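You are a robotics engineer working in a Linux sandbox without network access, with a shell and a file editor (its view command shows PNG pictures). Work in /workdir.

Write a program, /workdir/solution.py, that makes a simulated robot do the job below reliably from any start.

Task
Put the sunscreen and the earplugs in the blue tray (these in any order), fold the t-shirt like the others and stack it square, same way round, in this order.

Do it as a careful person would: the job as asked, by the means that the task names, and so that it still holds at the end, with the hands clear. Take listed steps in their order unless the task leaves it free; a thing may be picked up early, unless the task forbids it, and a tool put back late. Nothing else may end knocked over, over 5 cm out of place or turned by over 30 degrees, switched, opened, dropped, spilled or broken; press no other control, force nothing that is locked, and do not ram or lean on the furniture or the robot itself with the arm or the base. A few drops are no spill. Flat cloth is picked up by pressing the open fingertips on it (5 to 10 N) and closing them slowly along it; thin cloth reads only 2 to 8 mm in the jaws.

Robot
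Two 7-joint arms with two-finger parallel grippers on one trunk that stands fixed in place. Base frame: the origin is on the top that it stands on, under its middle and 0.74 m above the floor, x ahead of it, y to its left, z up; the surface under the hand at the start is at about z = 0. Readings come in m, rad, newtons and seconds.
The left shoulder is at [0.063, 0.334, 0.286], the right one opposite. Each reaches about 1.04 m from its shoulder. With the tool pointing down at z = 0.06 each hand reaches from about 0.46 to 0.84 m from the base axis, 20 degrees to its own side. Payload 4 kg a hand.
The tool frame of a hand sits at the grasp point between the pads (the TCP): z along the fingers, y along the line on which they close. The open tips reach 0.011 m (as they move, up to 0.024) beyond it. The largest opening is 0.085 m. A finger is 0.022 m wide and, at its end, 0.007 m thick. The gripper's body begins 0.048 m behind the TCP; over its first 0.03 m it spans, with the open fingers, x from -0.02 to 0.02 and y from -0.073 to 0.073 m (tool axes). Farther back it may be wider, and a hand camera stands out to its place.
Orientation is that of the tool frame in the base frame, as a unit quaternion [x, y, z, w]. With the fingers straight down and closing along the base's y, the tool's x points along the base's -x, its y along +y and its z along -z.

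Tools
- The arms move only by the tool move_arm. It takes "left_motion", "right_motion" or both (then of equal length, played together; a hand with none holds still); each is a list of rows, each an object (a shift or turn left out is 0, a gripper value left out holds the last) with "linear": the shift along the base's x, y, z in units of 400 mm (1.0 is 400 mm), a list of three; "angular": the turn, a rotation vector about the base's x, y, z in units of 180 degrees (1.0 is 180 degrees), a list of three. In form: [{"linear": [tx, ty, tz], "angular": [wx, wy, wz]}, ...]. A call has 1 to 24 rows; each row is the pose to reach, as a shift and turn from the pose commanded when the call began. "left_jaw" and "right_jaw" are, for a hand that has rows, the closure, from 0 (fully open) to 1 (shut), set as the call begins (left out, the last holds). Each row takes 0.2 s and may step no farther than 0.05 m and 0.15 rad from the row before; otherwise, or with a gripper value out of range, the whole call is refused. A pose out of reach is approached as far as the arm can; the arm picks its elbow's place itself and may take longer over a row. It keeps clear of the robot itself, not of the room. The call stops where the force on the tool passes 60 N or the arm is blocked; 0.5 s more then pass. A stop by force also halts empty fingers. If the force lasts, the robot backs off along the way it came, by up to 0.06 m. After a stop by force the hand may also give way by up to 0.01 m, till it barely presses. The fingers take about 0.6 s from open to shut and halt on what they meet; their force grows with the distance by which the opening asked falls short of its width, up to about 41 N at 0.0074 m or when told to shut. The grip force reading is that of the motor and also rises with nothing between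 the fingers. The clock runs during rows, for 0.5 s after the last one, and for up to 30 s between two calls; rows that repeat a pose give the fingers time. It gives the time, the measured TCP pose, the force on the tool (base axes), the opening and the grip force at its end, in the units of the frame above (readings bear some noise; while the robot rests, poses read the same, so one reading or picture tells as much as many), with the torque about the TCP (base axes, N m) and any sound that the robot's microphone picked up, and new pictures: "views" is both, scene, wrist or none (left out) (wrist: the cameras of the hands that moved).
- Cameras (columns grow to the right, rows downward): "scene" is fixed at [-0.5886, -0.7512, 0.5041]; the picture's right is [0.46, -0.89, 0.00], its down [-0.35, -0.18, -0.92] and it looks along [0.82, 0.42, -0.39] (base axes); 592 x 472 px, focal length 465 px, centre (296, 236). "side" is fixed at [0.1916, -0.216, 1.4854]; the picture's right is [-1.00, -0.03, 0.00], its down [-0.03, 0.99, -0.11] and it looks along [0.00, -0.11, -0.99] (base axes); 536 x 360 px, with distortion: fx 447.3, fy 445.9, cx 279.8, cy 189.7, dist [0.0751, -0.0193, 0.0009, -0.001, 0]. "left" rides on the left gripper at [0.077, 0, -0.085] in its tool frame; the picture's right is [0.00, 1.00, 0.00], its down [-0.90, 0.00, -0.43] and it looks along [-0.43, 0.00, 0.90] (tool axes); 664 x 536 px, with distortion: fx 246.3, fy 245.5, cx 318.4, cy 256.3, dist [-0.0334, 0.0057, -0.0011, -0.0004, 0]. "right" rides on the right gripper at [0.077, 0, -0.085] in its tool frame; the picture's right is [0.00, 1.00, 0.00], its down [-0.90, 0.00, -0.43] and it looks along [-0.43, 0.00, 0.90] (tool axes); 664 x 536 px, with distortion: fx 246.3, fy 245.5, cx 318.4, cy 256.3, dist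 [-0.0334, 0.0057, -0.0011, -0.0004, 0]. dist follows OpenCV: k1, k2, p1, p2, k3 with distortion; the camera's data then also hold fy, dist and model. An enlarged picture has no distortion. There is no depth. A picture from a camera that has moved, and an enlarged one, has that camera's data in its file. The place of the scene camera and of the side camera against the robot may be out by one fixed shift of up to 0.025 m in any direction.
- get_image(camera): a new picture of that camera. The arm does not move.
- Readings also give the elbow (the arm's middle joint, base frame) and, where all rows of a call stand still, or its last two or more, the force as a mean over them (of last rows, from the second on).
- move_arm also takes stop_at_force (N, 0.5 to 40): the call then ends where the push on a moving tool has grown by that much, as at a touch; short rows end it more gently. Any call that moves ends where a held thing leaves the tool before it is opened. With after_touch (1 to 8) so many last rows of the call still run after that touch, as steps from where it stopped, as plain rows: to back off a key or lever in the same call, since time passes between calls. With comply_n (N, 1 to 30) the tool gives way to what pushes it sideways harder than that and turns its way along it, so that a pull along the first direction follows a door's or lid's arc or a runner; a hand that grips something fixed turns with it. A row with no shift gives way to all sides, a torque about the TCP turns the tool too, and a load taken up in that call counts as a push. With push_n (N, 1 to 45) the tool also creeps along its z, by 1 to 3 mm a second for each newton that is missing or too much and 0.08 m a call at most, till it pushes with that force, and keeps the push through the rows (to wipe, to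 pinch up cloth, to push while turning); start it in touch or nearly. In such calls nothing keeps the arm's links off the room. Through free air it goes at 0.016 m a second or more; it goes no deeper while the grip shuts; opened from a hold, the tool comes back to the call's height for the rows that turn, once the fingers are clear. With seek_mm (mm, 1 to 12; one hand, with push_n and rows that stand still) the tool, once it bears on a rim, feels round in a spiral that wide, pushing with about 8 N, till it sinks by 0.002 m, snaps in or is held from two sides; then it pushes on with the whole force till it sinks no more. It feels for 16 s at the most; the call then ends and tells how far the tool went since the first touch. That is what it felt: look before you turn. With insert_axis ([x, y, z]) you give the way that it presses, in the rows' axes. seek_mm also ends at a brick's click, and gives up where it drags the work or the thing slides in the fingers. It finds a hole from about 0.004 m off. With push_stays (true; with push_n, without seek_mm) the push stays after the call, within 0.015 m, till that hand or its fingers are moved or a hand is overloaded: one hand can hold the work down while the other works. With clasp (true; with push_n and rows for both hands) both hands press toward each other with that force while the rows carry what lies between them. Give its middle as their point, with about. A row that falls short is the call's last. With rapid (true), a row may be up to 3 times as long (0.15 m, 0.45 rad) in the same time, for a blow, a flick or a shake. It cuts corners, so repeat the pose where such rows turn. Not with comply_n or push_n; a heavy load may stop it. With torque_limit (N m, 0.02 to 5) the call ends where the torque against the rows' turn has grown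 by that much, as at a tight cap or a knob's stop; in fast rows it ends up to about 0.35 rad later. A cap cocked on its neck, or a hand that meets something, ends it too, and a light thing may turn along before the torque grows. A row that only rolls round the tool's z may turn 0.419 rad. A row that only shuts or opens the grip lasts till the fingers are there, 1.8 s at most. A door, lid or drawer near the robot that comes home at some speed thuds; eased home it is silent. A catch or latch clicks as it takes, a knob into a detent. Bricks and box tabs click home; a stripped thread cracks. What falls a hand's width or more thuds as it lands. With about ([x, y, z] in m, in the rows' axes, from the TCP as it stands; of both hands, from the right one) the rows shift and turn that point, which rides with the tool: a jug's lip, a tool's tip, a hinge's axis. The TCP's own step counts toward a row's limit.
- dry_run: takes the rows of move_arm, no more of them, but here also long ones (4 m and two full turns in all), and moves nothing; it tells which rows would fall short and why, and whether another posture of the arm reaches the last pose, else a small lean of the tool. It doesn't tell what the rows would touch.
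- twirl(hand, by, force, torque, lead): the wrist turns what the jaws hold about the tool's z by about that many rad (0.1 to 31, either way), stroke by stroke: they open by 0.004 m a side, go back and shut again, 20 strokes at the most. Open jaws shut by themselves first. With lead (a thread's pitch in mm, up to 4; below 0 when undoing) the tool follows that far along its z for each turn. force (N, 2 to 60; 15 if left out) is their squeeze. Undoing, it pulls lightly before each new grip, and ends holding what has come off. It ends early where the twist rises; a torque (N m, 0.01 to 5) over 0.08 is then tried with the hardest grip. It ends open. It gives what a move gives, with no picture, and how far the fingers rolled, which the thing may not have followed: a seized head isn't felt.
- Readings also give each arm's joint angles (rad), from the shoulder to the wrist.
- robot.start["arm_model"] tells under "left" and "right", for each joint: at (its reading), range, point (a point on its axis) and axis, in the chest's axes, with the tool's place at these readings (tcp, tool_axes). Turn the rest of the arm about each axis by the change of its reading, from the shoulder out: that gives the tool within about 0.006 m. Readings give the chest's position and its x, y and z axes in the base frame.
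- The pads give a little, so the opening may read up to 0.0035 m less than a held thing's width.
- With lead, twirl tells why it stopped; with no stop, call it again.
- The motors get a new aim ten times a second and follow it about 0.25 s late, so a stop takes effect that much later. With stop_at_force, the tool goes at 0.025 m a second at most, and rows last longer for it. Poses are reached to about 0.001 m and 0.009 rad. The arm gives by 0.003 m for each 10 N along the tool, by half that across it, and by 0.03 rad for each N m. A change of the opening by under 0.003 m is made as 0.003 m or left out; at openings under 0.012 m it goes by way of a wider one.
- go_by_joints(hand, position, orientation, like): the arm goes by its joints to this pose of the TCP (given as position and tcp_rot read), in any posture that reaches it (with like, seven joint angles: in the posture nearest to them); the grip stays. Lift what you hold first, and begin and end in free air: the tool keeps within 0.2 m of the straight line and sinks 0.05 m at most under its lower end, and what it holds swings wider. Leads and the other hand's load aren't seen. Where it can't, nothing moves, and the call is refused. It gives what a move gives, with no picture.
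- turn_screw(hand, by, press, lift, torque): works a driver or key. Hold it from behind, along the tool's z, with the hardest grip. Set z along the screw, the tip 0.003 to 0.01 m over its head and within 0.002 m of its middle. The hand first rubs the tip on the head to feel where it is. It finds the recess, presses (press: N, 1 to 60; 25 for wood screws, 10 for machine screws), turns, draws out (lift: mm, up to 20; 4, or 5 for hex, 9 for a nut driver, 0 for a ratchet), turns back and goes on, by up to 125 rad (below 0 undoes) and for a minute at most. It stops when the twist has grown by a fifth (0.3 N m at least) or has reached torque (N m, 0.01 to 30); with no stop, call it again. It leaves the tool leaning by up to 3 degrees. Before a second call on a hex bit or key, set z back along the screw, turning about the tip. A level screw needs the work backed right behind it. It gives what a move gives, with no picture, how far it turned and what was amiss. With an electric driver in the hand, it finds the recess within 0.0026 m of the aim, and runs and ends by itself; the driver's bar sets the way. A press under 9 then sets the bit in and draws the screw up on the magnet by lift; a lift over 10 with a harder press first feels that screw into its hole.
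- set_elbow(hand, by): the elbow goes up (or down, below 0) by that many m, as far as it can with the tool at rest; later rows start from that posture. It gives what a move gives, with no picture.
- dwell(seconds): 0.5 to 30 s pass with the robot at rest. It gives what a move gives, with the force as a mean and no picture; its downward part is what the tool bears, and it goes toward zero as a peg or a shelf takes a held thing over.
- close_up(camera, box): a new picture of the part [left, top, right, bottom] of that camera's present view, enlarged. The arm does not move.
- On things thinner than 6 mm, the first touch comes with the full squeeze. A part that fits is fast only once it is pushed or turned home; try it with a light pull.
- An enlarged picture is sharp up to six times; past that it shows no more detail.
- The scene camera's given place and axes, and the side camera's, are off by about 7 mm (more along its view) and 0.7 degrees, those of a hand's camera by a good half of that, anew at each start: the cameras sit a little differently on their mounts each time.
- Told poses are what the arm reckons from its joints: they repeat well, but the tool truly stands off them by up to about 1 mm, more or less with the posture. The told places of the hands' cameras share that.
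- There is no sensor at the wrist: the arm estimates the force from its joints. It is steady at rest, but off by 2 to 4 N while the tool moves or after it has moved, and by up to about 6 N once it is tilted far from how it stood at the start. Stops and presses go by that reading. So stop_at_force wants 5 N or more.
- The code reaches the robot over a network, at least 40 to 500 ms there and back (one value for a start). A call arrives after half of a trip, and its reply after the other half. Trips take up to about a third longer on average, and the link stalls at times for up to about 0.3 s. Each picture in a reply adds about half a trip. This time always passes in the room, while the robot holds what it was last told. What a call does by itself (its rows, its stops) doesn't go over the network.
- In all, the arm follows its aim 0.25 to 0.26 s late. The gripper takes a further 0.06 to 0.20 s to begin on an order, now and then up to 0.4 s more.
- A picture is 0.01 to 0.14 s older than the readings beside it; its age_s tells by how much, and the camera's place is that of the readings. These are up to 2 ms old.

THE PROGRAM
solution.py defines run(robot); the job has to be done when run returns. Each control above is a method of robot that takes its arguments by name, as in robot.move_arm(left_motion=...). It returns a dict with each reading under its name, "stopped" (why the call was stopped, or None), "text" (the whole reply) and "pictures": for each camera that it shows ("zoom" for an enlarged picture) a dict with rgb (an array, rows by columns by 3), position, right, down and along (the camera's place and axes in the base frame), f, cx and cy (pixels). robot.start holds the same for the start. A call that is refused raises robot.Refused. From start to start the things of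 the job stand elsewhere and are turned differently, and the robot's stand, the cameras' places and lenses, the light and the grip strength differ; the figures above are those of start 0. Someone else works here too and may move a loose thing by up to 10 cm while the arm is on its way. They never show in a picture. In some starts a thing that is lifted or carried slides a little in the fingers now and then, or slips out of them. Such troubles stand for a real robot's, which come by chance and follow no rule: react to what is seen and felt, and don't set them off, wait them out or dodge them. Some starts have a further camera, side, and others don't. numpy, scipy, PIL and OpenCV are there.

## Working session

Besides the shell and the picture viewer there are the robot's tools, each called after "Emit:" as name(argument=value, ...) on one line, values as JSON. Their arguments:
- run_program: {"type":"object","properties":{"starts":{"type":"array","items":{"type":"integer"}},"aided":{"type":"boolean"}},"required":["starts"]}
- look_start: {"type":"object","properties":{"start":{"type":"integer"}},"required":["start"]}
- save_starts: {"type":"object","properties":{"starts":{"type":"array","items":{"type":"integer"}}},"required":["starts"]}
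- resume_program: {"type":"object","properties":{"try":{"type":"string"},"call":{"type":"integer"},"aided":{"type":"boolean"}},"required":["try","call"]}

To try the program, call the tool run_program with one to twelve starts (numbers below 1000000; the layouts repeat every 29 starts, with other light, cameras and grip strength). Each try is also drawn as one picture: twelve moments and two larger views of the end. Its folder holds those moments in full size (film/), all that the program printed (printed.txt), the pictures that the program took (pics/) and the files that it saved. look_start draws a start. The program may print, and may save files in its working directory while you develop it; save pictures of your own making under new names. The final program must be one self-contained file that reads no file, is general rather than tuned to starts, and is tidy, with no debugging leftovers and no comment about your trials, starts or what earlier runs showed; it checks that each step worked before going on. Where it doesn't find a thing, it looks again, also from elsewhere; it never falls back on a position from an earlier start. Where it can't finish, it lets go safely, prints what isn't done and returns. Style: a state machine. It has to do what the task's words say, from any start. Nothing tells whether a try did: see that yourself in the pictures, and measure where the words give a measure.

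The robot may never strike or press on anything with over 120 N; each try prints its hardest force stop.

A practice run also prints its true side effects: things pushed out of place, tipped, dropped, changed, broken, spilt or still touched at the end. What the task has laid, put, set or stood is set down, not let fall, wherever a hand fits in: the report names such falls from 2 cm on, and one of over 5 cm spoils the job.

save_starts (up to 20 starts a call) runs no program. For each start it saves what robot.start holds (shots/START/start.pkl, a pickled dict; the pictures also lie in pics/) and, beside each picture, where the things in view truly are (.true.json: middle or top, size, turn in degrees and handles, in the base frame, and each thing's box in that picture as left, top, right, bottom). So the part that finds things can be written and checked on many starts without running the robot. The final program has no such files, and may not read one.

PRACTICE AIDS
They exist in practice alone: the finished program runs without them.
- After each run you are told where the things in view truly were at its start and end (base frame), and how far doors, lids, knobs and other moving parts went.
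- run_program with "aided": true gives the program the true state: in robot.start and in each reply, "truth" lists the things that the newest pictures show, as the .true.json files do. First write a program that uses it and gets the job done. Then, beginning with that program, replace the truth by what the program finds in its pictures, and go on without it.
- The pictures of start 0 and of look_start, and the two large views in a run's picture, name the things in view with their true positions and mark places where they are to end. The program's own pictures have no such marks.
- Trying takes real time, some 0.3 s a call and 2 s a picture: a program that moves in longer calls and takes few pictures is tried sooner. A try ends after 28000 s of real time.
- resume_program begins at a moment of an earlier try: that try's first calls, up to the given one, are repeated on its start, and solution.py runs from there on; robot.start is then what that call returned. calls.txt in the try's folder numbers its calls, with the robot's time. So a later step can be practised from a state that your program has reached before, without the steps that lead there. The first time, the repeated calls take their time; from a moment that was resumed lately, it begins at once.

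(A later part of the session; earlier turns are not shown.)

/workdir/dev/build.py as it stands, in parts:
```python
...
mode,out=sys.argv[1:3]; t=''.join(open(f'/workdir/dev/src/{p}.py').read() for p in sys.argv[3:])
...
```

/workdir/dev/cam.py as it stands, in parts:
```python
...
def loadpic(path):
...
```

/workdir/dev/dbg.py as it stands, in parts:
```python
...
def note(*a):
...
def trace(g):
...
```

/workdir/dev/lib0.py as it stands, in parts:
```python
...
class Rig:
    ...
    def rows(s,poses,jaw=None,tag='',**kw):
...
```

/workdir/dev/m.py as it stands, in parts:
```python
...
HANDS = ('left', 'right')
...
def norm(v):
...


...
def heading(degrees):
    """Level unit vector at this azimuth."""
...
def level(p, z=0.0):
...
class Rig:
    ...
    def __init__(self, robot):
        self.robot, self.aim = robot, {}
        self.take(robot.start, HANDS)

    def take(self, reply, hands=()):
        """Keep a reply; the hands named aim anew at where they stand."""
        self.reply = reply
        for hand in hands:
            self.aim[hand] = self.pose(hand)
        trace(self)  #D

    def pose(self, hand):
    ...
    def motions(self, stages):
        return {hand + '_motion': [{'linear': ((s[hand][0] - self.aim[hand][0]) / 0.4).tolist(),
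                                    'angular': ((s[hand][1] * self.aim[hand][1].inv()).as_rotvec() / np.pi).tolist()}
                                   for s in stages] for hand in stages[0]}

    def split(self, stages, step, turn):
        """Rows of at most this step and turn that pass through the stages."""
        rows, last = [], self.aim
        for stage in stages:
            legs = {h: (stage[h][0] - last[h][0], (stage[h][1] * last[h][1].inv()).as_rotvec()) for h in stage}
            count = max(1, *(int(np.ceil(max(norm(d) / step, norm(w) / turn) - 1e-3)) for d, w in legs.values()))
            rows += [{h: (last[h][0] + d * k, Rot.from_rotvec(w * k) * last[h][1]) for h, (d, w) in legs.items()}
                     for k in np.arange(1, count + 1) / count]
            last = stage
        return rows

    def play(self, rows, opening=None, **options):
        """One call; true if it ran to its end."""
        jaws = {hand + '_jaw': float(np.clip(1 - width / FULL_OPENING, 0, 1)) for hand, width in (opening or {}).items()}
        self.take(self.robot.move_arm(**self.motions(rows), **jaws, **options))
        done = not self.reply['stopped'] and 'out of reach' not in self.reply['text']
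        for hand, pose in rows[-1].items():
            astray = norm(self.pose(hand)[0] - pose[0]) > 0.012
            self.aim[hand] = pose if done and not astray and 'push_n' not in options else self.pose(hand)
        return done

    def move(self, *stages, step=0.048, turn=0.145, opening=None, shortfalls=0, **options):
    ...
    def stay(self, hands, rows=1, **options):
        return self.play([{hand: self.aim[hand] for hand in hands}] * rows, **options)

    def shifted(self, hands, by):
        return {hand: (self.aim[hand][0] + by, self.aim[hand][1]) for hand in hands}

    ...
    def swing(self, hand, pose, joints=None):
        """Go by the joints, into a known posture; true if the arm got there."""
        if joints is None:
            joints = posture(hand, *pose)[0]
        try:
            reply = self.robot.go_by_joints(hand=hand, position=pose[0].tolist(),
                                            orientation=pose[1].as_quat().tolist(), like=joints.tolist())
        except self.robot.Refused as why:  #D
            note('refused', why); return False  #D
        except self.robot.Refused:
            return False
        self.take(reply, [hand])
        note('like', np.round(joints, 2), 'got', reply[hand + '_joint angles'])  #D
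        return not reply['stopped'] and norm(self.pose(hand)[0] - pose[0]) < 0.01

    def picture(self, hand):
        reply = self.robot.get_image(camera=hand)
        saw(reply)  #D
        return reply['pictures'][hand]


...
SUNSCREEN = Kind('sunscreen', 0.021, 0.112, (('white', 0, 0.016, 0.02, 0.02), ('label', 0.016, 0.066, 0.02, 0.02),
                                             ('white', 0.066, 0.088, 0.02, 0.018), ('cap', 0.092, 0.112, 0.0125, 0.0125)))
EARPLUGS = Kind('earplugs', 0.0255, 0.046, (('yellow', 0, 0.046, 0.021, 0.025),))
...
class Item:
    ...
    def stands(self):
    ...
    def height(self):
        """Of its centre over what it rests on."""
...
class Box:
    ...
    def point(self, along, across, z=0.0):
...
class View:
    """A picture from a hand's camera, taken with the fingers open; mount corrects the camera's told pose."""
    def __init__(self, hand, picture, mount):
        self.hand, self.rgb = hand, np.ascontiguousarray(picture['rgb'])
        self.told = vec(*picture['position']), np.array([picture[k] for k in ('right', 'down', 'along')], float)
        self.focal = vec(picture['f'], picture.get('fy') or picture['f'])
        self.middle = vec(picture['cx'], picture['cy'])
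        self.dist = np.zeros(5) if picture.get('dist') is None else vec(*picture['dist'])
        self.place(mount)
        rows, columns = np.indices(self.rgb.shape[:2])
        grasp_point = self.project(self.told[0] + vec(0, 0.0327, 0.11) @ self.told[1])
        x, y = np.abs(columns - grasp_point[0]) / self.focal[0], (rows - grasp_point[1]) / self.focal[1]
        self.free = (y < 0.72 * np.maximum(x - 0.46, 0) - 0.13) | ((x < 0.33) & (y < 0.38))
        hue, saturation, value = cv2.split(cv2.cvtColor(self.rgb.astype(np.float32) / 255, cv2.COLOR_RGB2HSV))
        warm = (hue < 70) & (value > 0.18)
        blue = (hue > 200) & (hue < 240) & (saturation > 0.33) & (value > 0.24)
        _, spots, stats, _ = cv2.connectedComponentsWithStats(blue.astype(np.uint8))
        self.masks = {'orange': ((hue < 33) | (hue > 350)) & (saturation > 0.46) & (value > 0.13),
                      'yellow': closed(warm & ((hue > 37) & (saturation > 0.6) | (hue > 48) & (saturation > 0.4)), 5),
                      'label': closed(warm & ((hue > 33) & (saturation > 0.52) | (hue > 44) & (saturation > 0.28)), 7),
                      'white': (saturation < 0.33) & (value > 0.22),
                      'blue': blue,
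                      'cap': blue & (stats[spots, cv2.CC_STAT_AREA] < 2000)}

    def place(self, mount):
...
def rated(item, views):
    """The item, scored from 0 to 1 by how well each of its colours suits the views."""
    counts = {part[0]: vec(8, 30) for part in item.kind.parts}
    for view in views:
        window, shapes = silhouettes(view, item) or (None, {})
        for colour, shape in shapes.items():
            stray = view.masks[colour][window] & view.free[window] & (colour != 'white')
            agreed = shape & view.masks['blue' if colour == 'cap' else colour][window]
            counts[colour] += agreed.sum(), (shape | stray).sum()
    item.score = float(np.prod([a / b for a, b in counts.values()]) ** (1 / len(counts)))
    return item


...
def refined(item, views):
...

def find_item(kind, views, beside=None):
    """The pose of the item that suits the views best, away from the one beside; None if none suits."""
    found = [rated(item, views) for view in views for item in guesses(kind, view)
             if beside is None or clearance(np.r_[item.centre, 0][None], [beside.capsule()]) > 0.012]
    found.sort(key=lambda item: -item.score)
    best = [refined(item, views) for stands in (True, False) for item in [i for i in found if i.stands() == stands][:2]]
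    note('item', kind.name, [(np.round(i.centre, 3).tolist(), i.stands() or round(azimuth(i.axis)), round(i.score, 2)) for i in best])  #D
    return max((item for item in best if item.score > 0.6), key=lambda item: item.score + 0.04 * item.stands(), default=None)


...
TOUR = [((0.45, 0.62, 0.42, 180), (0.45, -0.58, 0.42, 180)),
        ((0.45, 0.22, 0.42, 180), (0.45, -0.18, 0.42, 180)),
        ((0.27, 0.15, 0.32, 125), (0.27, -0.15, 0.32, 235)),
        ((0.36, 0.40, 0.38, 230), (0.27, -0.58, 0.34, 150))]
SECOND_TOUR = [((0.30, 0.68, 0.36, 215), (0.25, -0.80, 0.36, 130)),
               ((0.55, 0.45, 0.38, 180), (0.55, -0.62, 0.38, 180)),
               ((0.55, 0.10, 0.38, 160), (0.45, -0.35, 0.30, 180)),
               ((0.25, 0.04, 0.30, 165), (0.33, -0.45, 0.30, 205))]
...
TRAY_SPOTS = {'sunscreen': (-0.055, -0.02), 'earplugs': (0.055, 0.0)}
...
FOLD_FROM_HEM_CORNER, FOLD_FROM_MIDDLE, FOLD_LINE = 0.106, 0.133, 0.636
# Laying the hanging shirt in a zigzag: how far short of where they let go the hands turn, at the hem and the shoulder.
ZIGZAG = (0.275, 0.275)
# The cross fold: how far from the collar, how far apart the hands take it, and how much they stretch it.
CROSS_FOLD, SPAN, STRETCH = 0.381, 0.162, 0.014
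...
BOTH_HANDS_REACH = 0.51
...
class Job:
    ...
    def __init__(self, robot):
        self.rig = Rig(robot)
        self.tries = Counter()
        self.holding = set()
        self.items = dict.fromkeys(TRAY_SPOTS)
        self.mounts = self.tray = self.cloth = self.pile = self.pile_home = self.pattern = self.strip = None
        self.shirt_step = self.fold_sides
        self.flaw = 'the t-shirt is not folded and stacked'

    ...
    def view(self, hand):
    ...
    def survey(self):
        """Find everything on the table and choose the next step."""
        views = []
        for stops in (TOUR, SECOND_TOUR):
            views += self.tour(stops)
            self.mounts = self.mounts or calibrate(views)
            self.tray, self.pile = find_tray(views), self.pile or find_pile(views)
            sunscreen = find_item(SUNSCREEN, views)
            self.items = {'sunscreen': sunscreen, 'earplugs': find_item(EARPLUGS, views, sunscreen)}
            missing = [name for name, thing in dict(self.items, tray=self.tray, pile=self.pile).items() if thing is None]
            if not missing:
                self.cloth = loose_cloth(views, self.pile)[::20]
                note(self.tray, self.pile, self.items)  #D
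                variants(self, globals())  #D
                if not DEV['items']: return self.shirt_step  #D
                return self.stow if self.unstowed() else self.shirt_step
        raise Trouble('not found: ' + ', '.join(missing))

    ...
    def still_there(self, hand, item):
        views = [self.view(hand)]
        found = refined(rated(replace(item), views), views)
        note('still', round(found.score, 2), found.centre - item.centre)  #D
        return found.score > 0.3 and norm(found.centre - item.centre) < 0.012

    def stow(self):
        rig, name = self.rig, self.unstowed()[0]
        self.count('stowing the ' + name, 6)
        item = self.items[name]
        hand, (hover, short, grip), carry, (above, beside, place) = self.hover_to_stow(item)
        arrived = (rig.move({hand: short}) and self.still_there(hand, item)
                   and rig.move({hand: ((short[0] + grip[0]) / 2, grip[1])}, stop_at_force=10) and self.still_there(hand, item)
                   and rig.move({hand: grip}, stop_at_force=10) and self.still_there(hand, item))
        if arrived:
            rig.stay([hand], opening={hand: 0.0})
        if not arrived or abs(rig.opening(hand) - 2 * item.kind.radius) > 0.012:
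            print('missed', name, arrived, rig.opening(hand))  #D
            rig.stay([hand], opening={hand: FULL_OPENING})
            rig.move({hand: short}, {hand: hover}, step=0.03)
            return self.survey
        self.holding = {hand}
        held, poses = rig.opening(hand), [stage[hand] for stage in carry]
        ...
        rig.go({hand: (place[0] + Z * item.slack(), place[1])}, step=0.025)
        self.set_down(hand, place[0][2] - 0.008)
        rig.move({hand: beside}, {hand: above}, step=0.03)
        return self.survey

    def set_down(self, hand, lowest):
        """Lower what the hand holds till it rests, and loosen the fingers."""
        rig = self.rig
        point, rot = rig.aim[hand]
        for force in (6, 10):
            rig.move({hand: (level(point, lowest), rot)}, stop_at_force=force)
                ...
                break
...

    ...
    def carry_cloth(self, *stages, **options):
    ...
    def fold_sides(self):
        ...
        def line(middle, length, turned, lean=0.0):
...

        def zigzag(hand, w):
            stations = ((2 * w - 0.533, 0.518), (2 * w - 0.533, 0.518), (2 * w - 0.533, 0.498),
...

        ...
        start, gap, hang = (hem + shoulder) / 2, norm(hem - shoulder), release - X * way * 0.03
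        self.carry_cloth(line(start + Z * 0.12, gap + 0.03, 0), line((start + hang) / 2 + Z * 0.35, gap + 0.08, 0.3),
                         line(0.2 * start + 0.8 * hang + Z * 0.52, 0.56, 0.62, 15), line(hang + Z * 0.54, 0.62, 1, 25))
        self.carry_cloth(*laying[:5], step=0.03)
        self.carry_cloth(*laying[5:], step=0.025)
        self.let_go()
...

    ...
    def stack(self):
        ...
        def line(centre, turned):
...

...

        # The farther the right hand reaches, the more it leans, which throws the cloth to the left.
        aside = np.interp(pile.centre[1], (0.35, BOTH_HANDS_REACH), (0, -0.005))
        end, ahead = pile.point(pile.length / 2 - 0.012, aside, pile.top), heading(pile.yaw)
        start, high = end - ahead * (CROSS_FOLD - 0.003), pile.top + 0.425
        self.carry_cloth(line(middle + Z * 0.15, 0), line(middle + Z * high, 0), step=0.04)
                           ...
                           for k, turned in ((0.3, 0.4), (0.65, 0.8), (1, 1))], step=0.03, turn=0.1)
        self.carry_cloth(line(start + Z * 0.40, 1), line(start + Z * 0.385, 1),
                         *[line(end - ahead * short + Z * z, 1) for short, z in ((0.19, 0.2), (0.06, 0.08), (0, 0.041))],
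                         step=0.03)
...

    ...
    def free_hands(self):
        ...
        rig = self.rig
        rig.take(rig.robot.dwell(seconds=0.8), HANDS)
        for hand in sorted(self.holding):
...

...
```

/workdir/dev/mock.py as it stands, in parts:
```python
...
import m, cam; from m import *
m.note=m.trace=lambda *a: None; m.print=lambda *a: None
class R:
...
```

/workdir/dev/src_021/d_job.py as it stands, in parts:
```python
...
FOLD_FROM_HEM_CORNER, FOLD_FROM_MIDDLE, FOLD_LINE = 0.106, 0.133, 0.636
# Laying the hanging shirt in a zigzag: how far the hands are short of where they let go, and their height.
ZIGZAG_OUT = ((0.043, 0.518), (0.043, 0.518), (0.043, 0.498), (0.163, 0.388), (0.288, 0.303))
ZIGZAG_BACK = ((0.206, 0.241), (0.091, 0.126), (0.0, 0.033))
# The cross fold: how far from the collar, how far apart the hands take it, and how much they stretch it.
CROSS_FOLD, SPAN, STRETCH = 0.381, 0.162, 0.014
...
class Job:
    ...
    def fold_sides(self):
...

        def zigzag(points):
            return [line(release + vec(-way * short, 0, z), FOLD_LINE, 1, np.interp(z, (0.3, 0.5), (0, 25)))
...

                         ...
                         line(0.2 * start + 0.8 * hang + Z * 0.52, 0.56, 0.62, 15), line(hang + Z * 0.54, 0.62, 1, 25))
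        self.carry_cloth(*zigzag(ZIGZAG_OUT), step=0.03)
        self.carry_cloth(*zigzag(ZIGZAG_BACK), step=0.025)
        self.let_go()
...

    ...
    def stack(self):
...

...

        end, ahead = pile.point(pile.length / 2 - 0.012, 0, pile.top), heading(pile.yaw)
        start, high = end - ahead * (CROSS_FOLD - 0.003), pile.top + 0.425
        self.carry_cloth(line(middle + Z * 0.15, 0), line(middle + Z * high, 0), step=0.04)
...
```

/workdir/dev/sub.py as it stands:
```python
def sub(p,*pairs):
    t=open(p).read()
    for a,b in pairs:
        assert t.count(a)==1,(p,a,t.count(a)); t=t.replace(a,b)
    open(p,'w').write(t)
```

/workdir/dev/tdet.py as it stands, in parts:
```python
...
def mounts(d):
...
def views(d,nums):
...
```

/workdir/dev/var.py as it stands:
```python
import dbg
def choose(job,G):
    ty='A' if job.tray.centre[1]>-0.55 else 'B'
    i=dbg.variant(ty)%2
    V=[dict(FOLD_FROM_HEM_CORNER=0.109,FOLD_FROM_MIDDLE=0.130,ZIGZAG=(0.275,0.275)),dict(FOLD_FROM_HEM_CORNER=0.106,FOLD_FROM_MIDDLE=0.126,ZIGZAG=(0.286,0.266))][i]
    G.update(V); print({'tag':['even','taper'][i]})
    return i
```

View /workdir/dev/o.png

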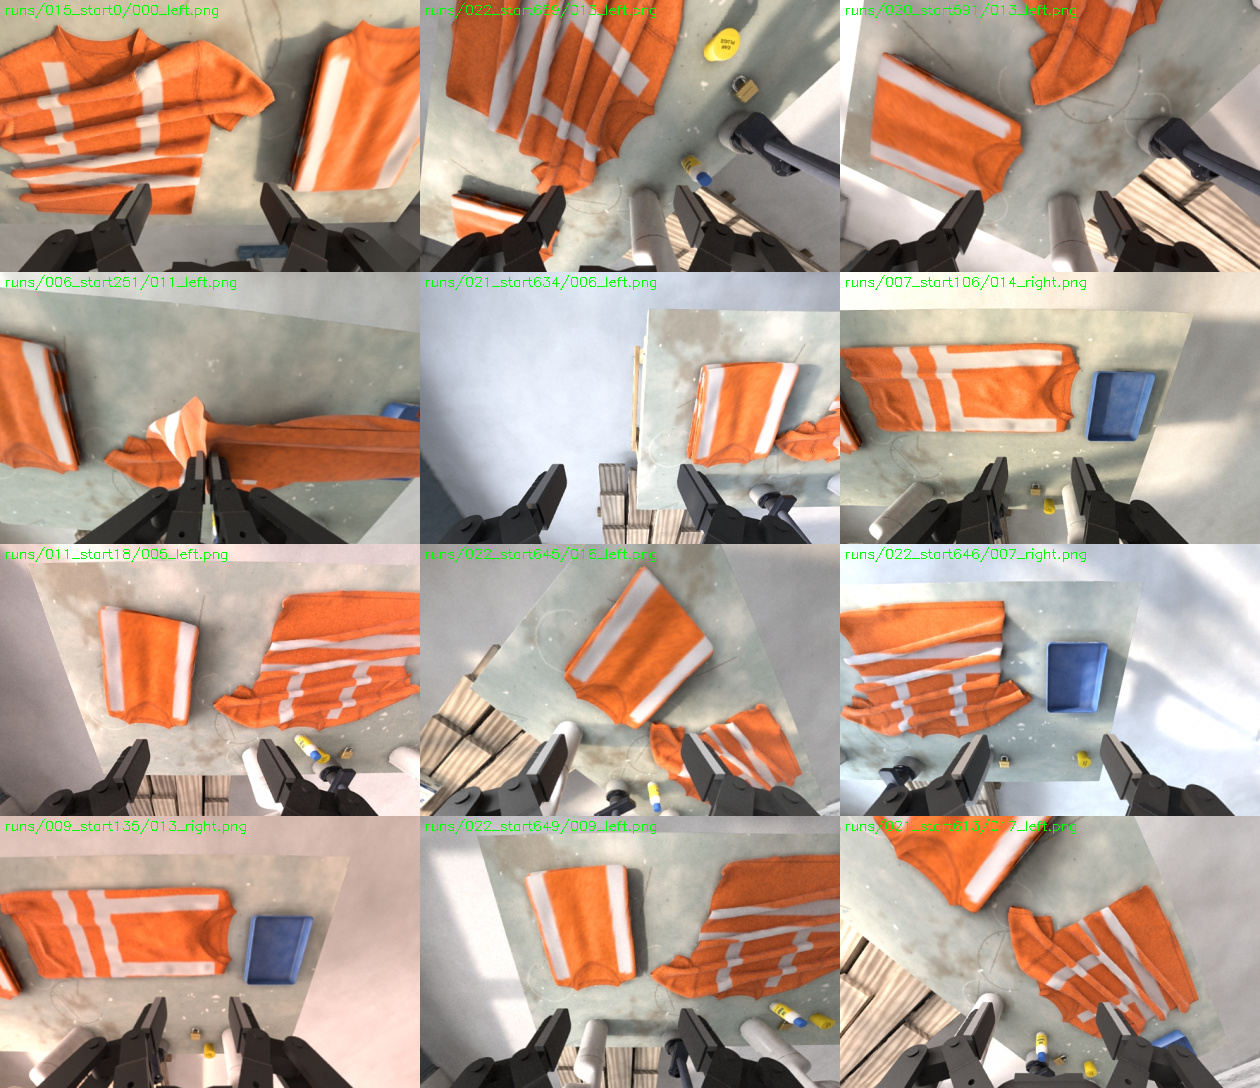

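```bash
cd /workdir/dev && cp -r src src_022 && python - <<'E'
from sub import sub
import re
sub('src/b_see.py',
("""        hue, saturation, value = cv2.split""","""        self.burnt = (self.rgb[..., 0] > 245) & (self.rgb[..., 1] > 225)
        hue, saturation, value = cv2.split"""),
("""            counts[colour] += agreed.sum(), (shape | stray).sum()
""","""            counts[colour] += agreed.sum(), (agreed | stray | shape & ~view.burnt[window]).sum()
"""),
('''    """The item, scored from 0 to 1 by how well each of its colours suits the views."""''',
 '''    """The item, scored from 0 to 1 by how well each of its colours suits the views, burnt-out pixels aside."""'''),
('''def find_item(kind, views, beside=None):
    """The pose of the item that suits the views best, away from the one beside; None if none suits."""
''','''def find_item(kind, views, expected, beside=None):
    """The pose of the item that suits the views best, away from the one beside; None if none suits."""
'''),
("""    return max((item for item in best if item.score > 0.6), key=lambda item: item.score + 0.04 * item.stands(), default=None)
""","""    best = [item for item in best if item.score > 0.6]
    if not best and expected:
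        return confirmed(expected, views, 0.4)
    return max(best, key=lambda item: item.score + 0.04 * item.stands(), default=None)
"""),
('''def find_item(kind''','''def confirmed(item, views, least):
    """The item as the views show it where it is expected; None if it isn't there."""
    found = refined(rated(replace(item), views), views)
    note('confirm', round(found.score, 2), found.centre - item.centre)  #D
    return found if found.score > least and norm(found.centre - item.centre) < 0.012 else None


def find_item(kind'''))

sub('src/a_base.py',
("""        self.robot, self.aim = robot, {}
        self.take(robot.start, HANDS)

    def take(self, reply, hands=()):
        \"\"\"Keep a reply; the hands named aim anew at where they stand.\"\"\"
        self.reply = reply
        for hand in hands:
            self.aim[hand] = self.pose(hand)
        trace(self)  #D
""","""        self.robot, self.reply = robot, robot.start
        trace(self)  #D
"""),
("""        return {hand + '_motion': [{'linear': ((s[hand][0] - self.aim[hand][0]) / 0.4).tolist(),
                                    'angular': ((s[hand][1] * self.aim[hand][1].inv()).as_rotvec() / np.pi).tolist()}
""","""        return {hand + '_motion': [{'linear': ((s[hand][0] - self.pose(hand)[0]) / 0.4).tolist(),
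                                    'angular': ((s[hand][1] * self.pose(hand)[1].inv()).as_rotvec() / np.pi).tolist()}
"""),
("rows, last = [], self.aim\n","rows, last = [], {hand: self.pose(hand) for hand in HANDS}\n"),
("""        self.take(self.robot.move_arm(**self.motions(rows), **jaws, **options))
        done = not self.reply['stopped'] and 'out of reach' not in self.reply['text']
        for hand, pose in rows[-1].items():
            astray = norm(self.pose(hand)[0] - pose[0]) > 0.012
            self.aim[hand] = pose if done and not astray and 'push_n' not in options else self.pose(hand)
        return done
""","""        self.reply = self.robot.move_arm(**self.motions(rows), **jaws, **options)
        trace(self)  #D
        return not self.reply['stopped'] and 'out of reach' not in self.reply['text']
"""),
("[{hand: self.aim[hand] for hand in hands}] * rows","[self.shifted(hands, 0)] * rows"),
("(self.aim[hand][0] + by, self.aim[hand][1])","(self.pose(hand)[0] + by, self.pose(hand)[1])"),
("""            reply = self.robot.go_by_joints(hand=hand, position=pose[0].tolist(),
                                            orientation=""","""            self.reply = self.robot.go_by_joints(hand=hand, position=pose[0].tolist(),
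                                                 orientation="""),
("""        self.take(reply, [hand])
        note('like', np.round(joints, 2), 'got', reply[hand + '_joint angles'])  #D
        return not reply['stopped']""","""        trace(self)  #D
        return not self.reply['stopped']"""),
("""    def picture(self, hand):""","""    def wait(self, seconds):
        self.reply = self.robot.dwell(seconds=seconds)
        trace(self)  #D

    def picture(self, hand):"""))

import shutil
t=open('src/d_job.py').read(); old=open('src_021/d_job.py').read()
a,b=t.index("        def zigzag(hand, w):"),t.index("        self.carry_cloth(line(start + Z * 0.12")
t=t[:a]+old[old.index("        def zigzag(points):"):old.index("        self.carry_cloth(line(start + Z * 0.12")]+t[b:]
open('src/d_job.py','w').write(t)
sub('src/d_job.py',
("""# Laying the hanging shirt in a zigzag: how far short of where they let go the hands turn, at the hem and the shoulder.
ZIGZAG = (0.275, 0.275)
""","""# Laying the hanging shirt in a zigzag: how far the hands are short of where they let go, and their height.
ZIGZAG_OUT = ((0.035, 0.513), (0.035, 0.513), (0.035, 0.493), (0.157, 0.381), (0.284, 0.294))
ZIGZAG_BACK = ((0.203, 0.233), (0.09, 0.12), (0.0, 0.03))
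"""),
("*laying[:5]","*zigzag(ZIGZAG_OUT)"),("*laying[5:]","*zigzag(ZIGZAG_BACK)"),
("""        # The farther the right hand reaches, the more it leans, which throws the cloth to the left.
        aside = np.interp(pile.centre[1], (0.35, BOTH_HANDS_REACH), (0, -0.005))
        end, ahead = pile.point(pile.length / 2 - 0.012, aside, pile.top), heading(pile.yaw)
""","""        end, ahead = pile.point(pile.length / 2 - 0.012, 0, pile.top), heading(pile.yaw)
"""),
("pile.top + 0.425","pile.top + 0.42"),
("line(start + Z * 0.40, 1), line(start + Z * 0.385, 1)","line(start + Z * 0.394, 1), line(start + Z * 0.379, 1)"),
("((0.19, 0.2), (0.06, 0.08), (0, 0.041))","((0.19, 0.194), (0.06, 0.074), (0, 0.038))"),
("rig.take(rig.robot.dwell(seconds=0.8), HANDS)","rig.wait(0.8)"),
("""        point, rot = rig.aim[hand]
        for force""","""        point, rot = rig.pose(hand)
        for force"""),
("            point, rot = rig.aim[hand]\n            back","            point, rot = rig.pose(hand)\n            back"),
("""        self.items = dict.fromkeys(TRAY_SPOTS)
""","""        self.items, self.expected = dict.fromkeys(TRAY_SPOTS), {}
"""),
("""            sunscreen = find_item(SUNSCREEN, views)
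            self.items = {'sunscreen': sunscreen, 'earplugs': find_item(EARPLUGS, views, sunscreen)}
""","""            sunscreen = find_item(SUNSCREEN, views, self.expected.get('sunscreen'))
            earplugs = find_item(EARPLUGS, views, self.expected.get('earplugs'), sunscreen)
            self.items = {'sunscreen': sunscreen, 'earplugs': earplugs}
"""),
("""        views = [self.view(hand)]
        found = refined(rated(replace(item), views), views)
        note('still', round(found.score, 2), found.centre - item.centre)  #D
        return found.score > 0.3 and norm(found.centre - item.centre) < 0.012
""","""        return confirmed(item, [self.view(hand)], 0.3) is not None
"""),
("""        self.set_down(hand, place[0][2] - 0.008)
""","""        self.set_down(hand, place[0][2] - 0.008)
        self.expected[name] = Item(item.kind, level(place[0], item.height() + 0.004), (place[1] * grip[1].inv()).apply(item.axis))
"""))
t=open('mock.py').read()
t=t.replace("m.note=m.trace=","m.note=m.trace=")
open('mock.py','w').write(t)
E
echo 'def choose(job,G):
    return 0' > var.py; grep -n "aim\|\.take(" src/[a-d]*.py; python build.py dev m.py a_base b_see c_plan d_job && python mock.py "{}" 0 1 25 && cat > tdet2.py <<'E'
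from tdet import *
from multiprocessing import Pool
def one(d):
    M=mounts(d); fs=sorted(glob.glob(d+'/pics/*_left.png')+glob.glob(d+'/pics/*_right.png'))[2:]
    log=open(d+'/log.txt').read(); out=[]
    sets=[fs[:8]]+([fs[11:19]] if '646' in d else [fs[-8:]])
    for S in sets:
        vs=[View(h:=('left' if 'left' in f else 'right'),cam.loadpic(f),M[h]) for f in S]
        for b in (0,1):
            if b:
                for v in vs: v.burnt=v.burnt&False
            s=find_item(SUNSCREEN,vs,None); e=find_item(EARPLUGS,vs,None,s)
            if not b: new=(s,e)
        for n,o in zip(new,(s,e)): out.append('%s/%s%s'%(n and '%.2f'%n.score,o and '%.2f'%o.score,' d%.0f'%(1000*norm(n.centre-o.centre)) if n and o and norm(n.centre-o.centre)>0.0015 else ''))
    return d[-12:]+' '+' '.join(out)
if __name__=='__main__':
    with Pool(4) as p: print('\n'.join(p.map(one,sorted(glob.glob('/workdir/runs/02[0-2]_*')))))
E
time python tdet2.py
```

```text
0 -0.73 182/0 212/20 180/10 | S:lq6=2@33 S:rq4=6@28
1 -0.33 185/0 195/0 180/0 | S:lq6=7@35 S:arms=19@36 S:reach r=-1@35
25 -0.78 185/0 223/20 180/30 | Z:lq6=7@17 S:lq6=-2@33 S:rq4=3@28 S:rq7=6@28 S:arms=28@28 S:wrap r=-1@28
020_start581 0.90/0.90 0.92/0.92 0.91/0.91 0.89/0.89
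020_start584 0.90/0.90 0.94/0.94 0.92/0.92 0.92/0.92
020_start585 0.89/0.89 0.93/0.92 0.94/0.94 0.92/0.92
020_start587 0.90/0.90 0.89/0.89 0.87/0.87 0.91/0.91
020_start588 0.79/0.79 0.94/0.94 0.90/0.90 0.94/0.94
020_start589 0.89/0.89 0.93/0.93 0.83/0.83 0.92/0.92
020_start591 0.85/0.85 0.89/0.89 0.89/0.89 0.90/0.90
020_start593 0.88/0.88 0.94/0.94 0.93/0.93 0.92/0.92
020_start595 0.91/0.91 0.92/0.92 0.91/0.91 0.91/0.91
020_start601 0.90/0.90 0.94/0.94 0.92/0.91 0.93/0.93
020_start602 0.85/0.84 0.94/0.94 0.90/0.90 0.92/0.92
020_start605 0.79/0.79 0.87/0.87 0.93/0.93 0.93/0.93
021_start609 0.86/0.85 0.88/0.88 0.89/0.89 0.88/0.88
021_start610 0.91/0.90 0.92/0.92 0.86/0.86 0.91/0.91
021_start611 0.89/0.89 0.88/0.88 0.85/0.85 0.88/0.88
021_start612 0.86/0.86 0.91/0.91 0.89/0.89 0.93/0.93
021_start613 0.89/0.89 0.87/0.87 0.72/0.72 0.79/0.79
021_start616 0.90/0.90 0.93/0.93 0.87/0.87 0.92/0.92
021_start622 0.90/0.90 0.92/0.92 0.89/0.89 0.93/0.93
021_start624 0.90/0.90 0.95/0.95 0.90/0.90 0.93/0.93
021_start625 0.88/0.88 0.87/0.87 0.81/0.81 0.87/0.87
021_start626 0.92/0.92 0.95/0.95 0.88/0.88 0.92/0.92
021_start634 0.79/0.79 0.85/0.85 0.74/0.74 0.90/0.90
021_start635 0.91/0.91 0.85/0.85 0.86/0.86 0.87/0.87
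022_start638 0.89/0.89 0.92/0.92 0.87/0.87 0.92/0.92
022_start639 0.90/0.90 0.94/0.94 0.93/0.93 0.94/0.94
022_start640 0.90/0.90 0.94/0.94 0.87/0.87 0.94/0.94
022_start643 0.90/0.90 0.92/0.92 0.89/0.89 0.89/0.89
022_start645 0.89/0.89 0.92/0.92 0.87/0.86 0.94/0.94
022_start646 0.85/0.85 0.94/0.94 0.75/None 0.94/0.94
022_start647 0.89/0.89 0.90/0.90 0.87/0.87 0.91/0.91
022_start649 0.86/0.86 0.94/0.94 0.73/0.73 0.94/0.94
022_start651 0.88/0.88 0.94/0.94 0.93/0.93 0.91/0.91
022_start656 0.81/0.81 0.75/0.74 0.91/0.90 0.90/0.90
022_start659 0.81/0.81 0.88/0.87 0.76/0.73 0.89/0.88
022_start663 0.77/0.77 0.86/0.86 0.93/0.93 0.92/0.92
real	3m30.086s
user	6m43.523s
sys	0m2.343s
```

```bash
cd /workdir/dev && python - <<'E'
from sub import sub
t=open('src/b_see.py').read(); a,b=t.index('def confirmed('),t.index('def find_item(')
open('src/b_see.py','w').write(t[:a]+t[b:])
sub('src/b_see.py',
("def find_item(kind, views, expected, beside=None):","def find_item(kind, views, least, beside=None):"),
("away from the one beside; None if none suits.","away from the one beside; None if none scores the least."),
("""    best = [item for item in best if item.score > 0.6]
    if not best and expected:
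        return confirmed(expected, views, 0.4)
    return max(best, key=lambda item: item.score + 0.04 * item.stands(), default=None)
""","""    return max((item for item in best if item.score > least), key=lambda item: item.score + 0.04 * item.stands(), default=None)
"""))
sub('src/d_job.py',
("self.items, self.expected = dict.fromkeys(TRAY_SPOTS), {}","self.items = dict.fromkeys(TRAY_SPOTS)"),
("for stops in (TOUR, SECOND_TOUR):","for stops, least in ((TOUR, 0.6), (SECOND_TOUR, 0.42)):"),
("""            sunscreen = find_item(SUNSCREEN, views, self.expected.get('sunscreen'))
            earplugs = find_item(EARPLUGS, views, self.expected.get('earplugs'), sunscreen)
            self.items = {'sunscreen': sunscreen, 'earplugs': earplugs}
""","""            sunscreen = find_item(SUNSCREEN, views, least)
            self.items = {'sunscreen': sunscreen, 'earplugs': find_item(EARPLUGS, views, least, sunscreen)}
"""),
("""        return confirmed(item, [self.view(hand)], 0.3) is not None
""","""        views = [self.view(hand)]
        found = refined(rated(replace(item), views), views)
        note('still', round(found.score, 2), found.centre - item.centre)  #D
        return found.score > 0.3 and norm(found.centre - item.centre) < 0.012
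"""),
("""        self.expected[name] = Item(item.kind, level(place[0], item.height() + 0.004), (place[1] * grip[1].inv()).apply(item.axis))
""",""))
E
sed -i 's/vs,None,s)/vs,0.6,s)/; s/vs,None)/vs,0.6)/' tdet2.py; python build.py dev m.py a_base b_see c_plan d_job && python build.py dev ../solution.py a_base b_see c_plan d_job && python mock.py "{}" 1 && python build.py final fin.py a_base b_see c_plan d_job && python -m pyflakes fin.py
```

```text
1 -0.33 185/0 195/0 180/0 | S:lq6=7@35 S:arms=19@36 S:reach r=-1@35
python3.13: No module named pyflakes
```

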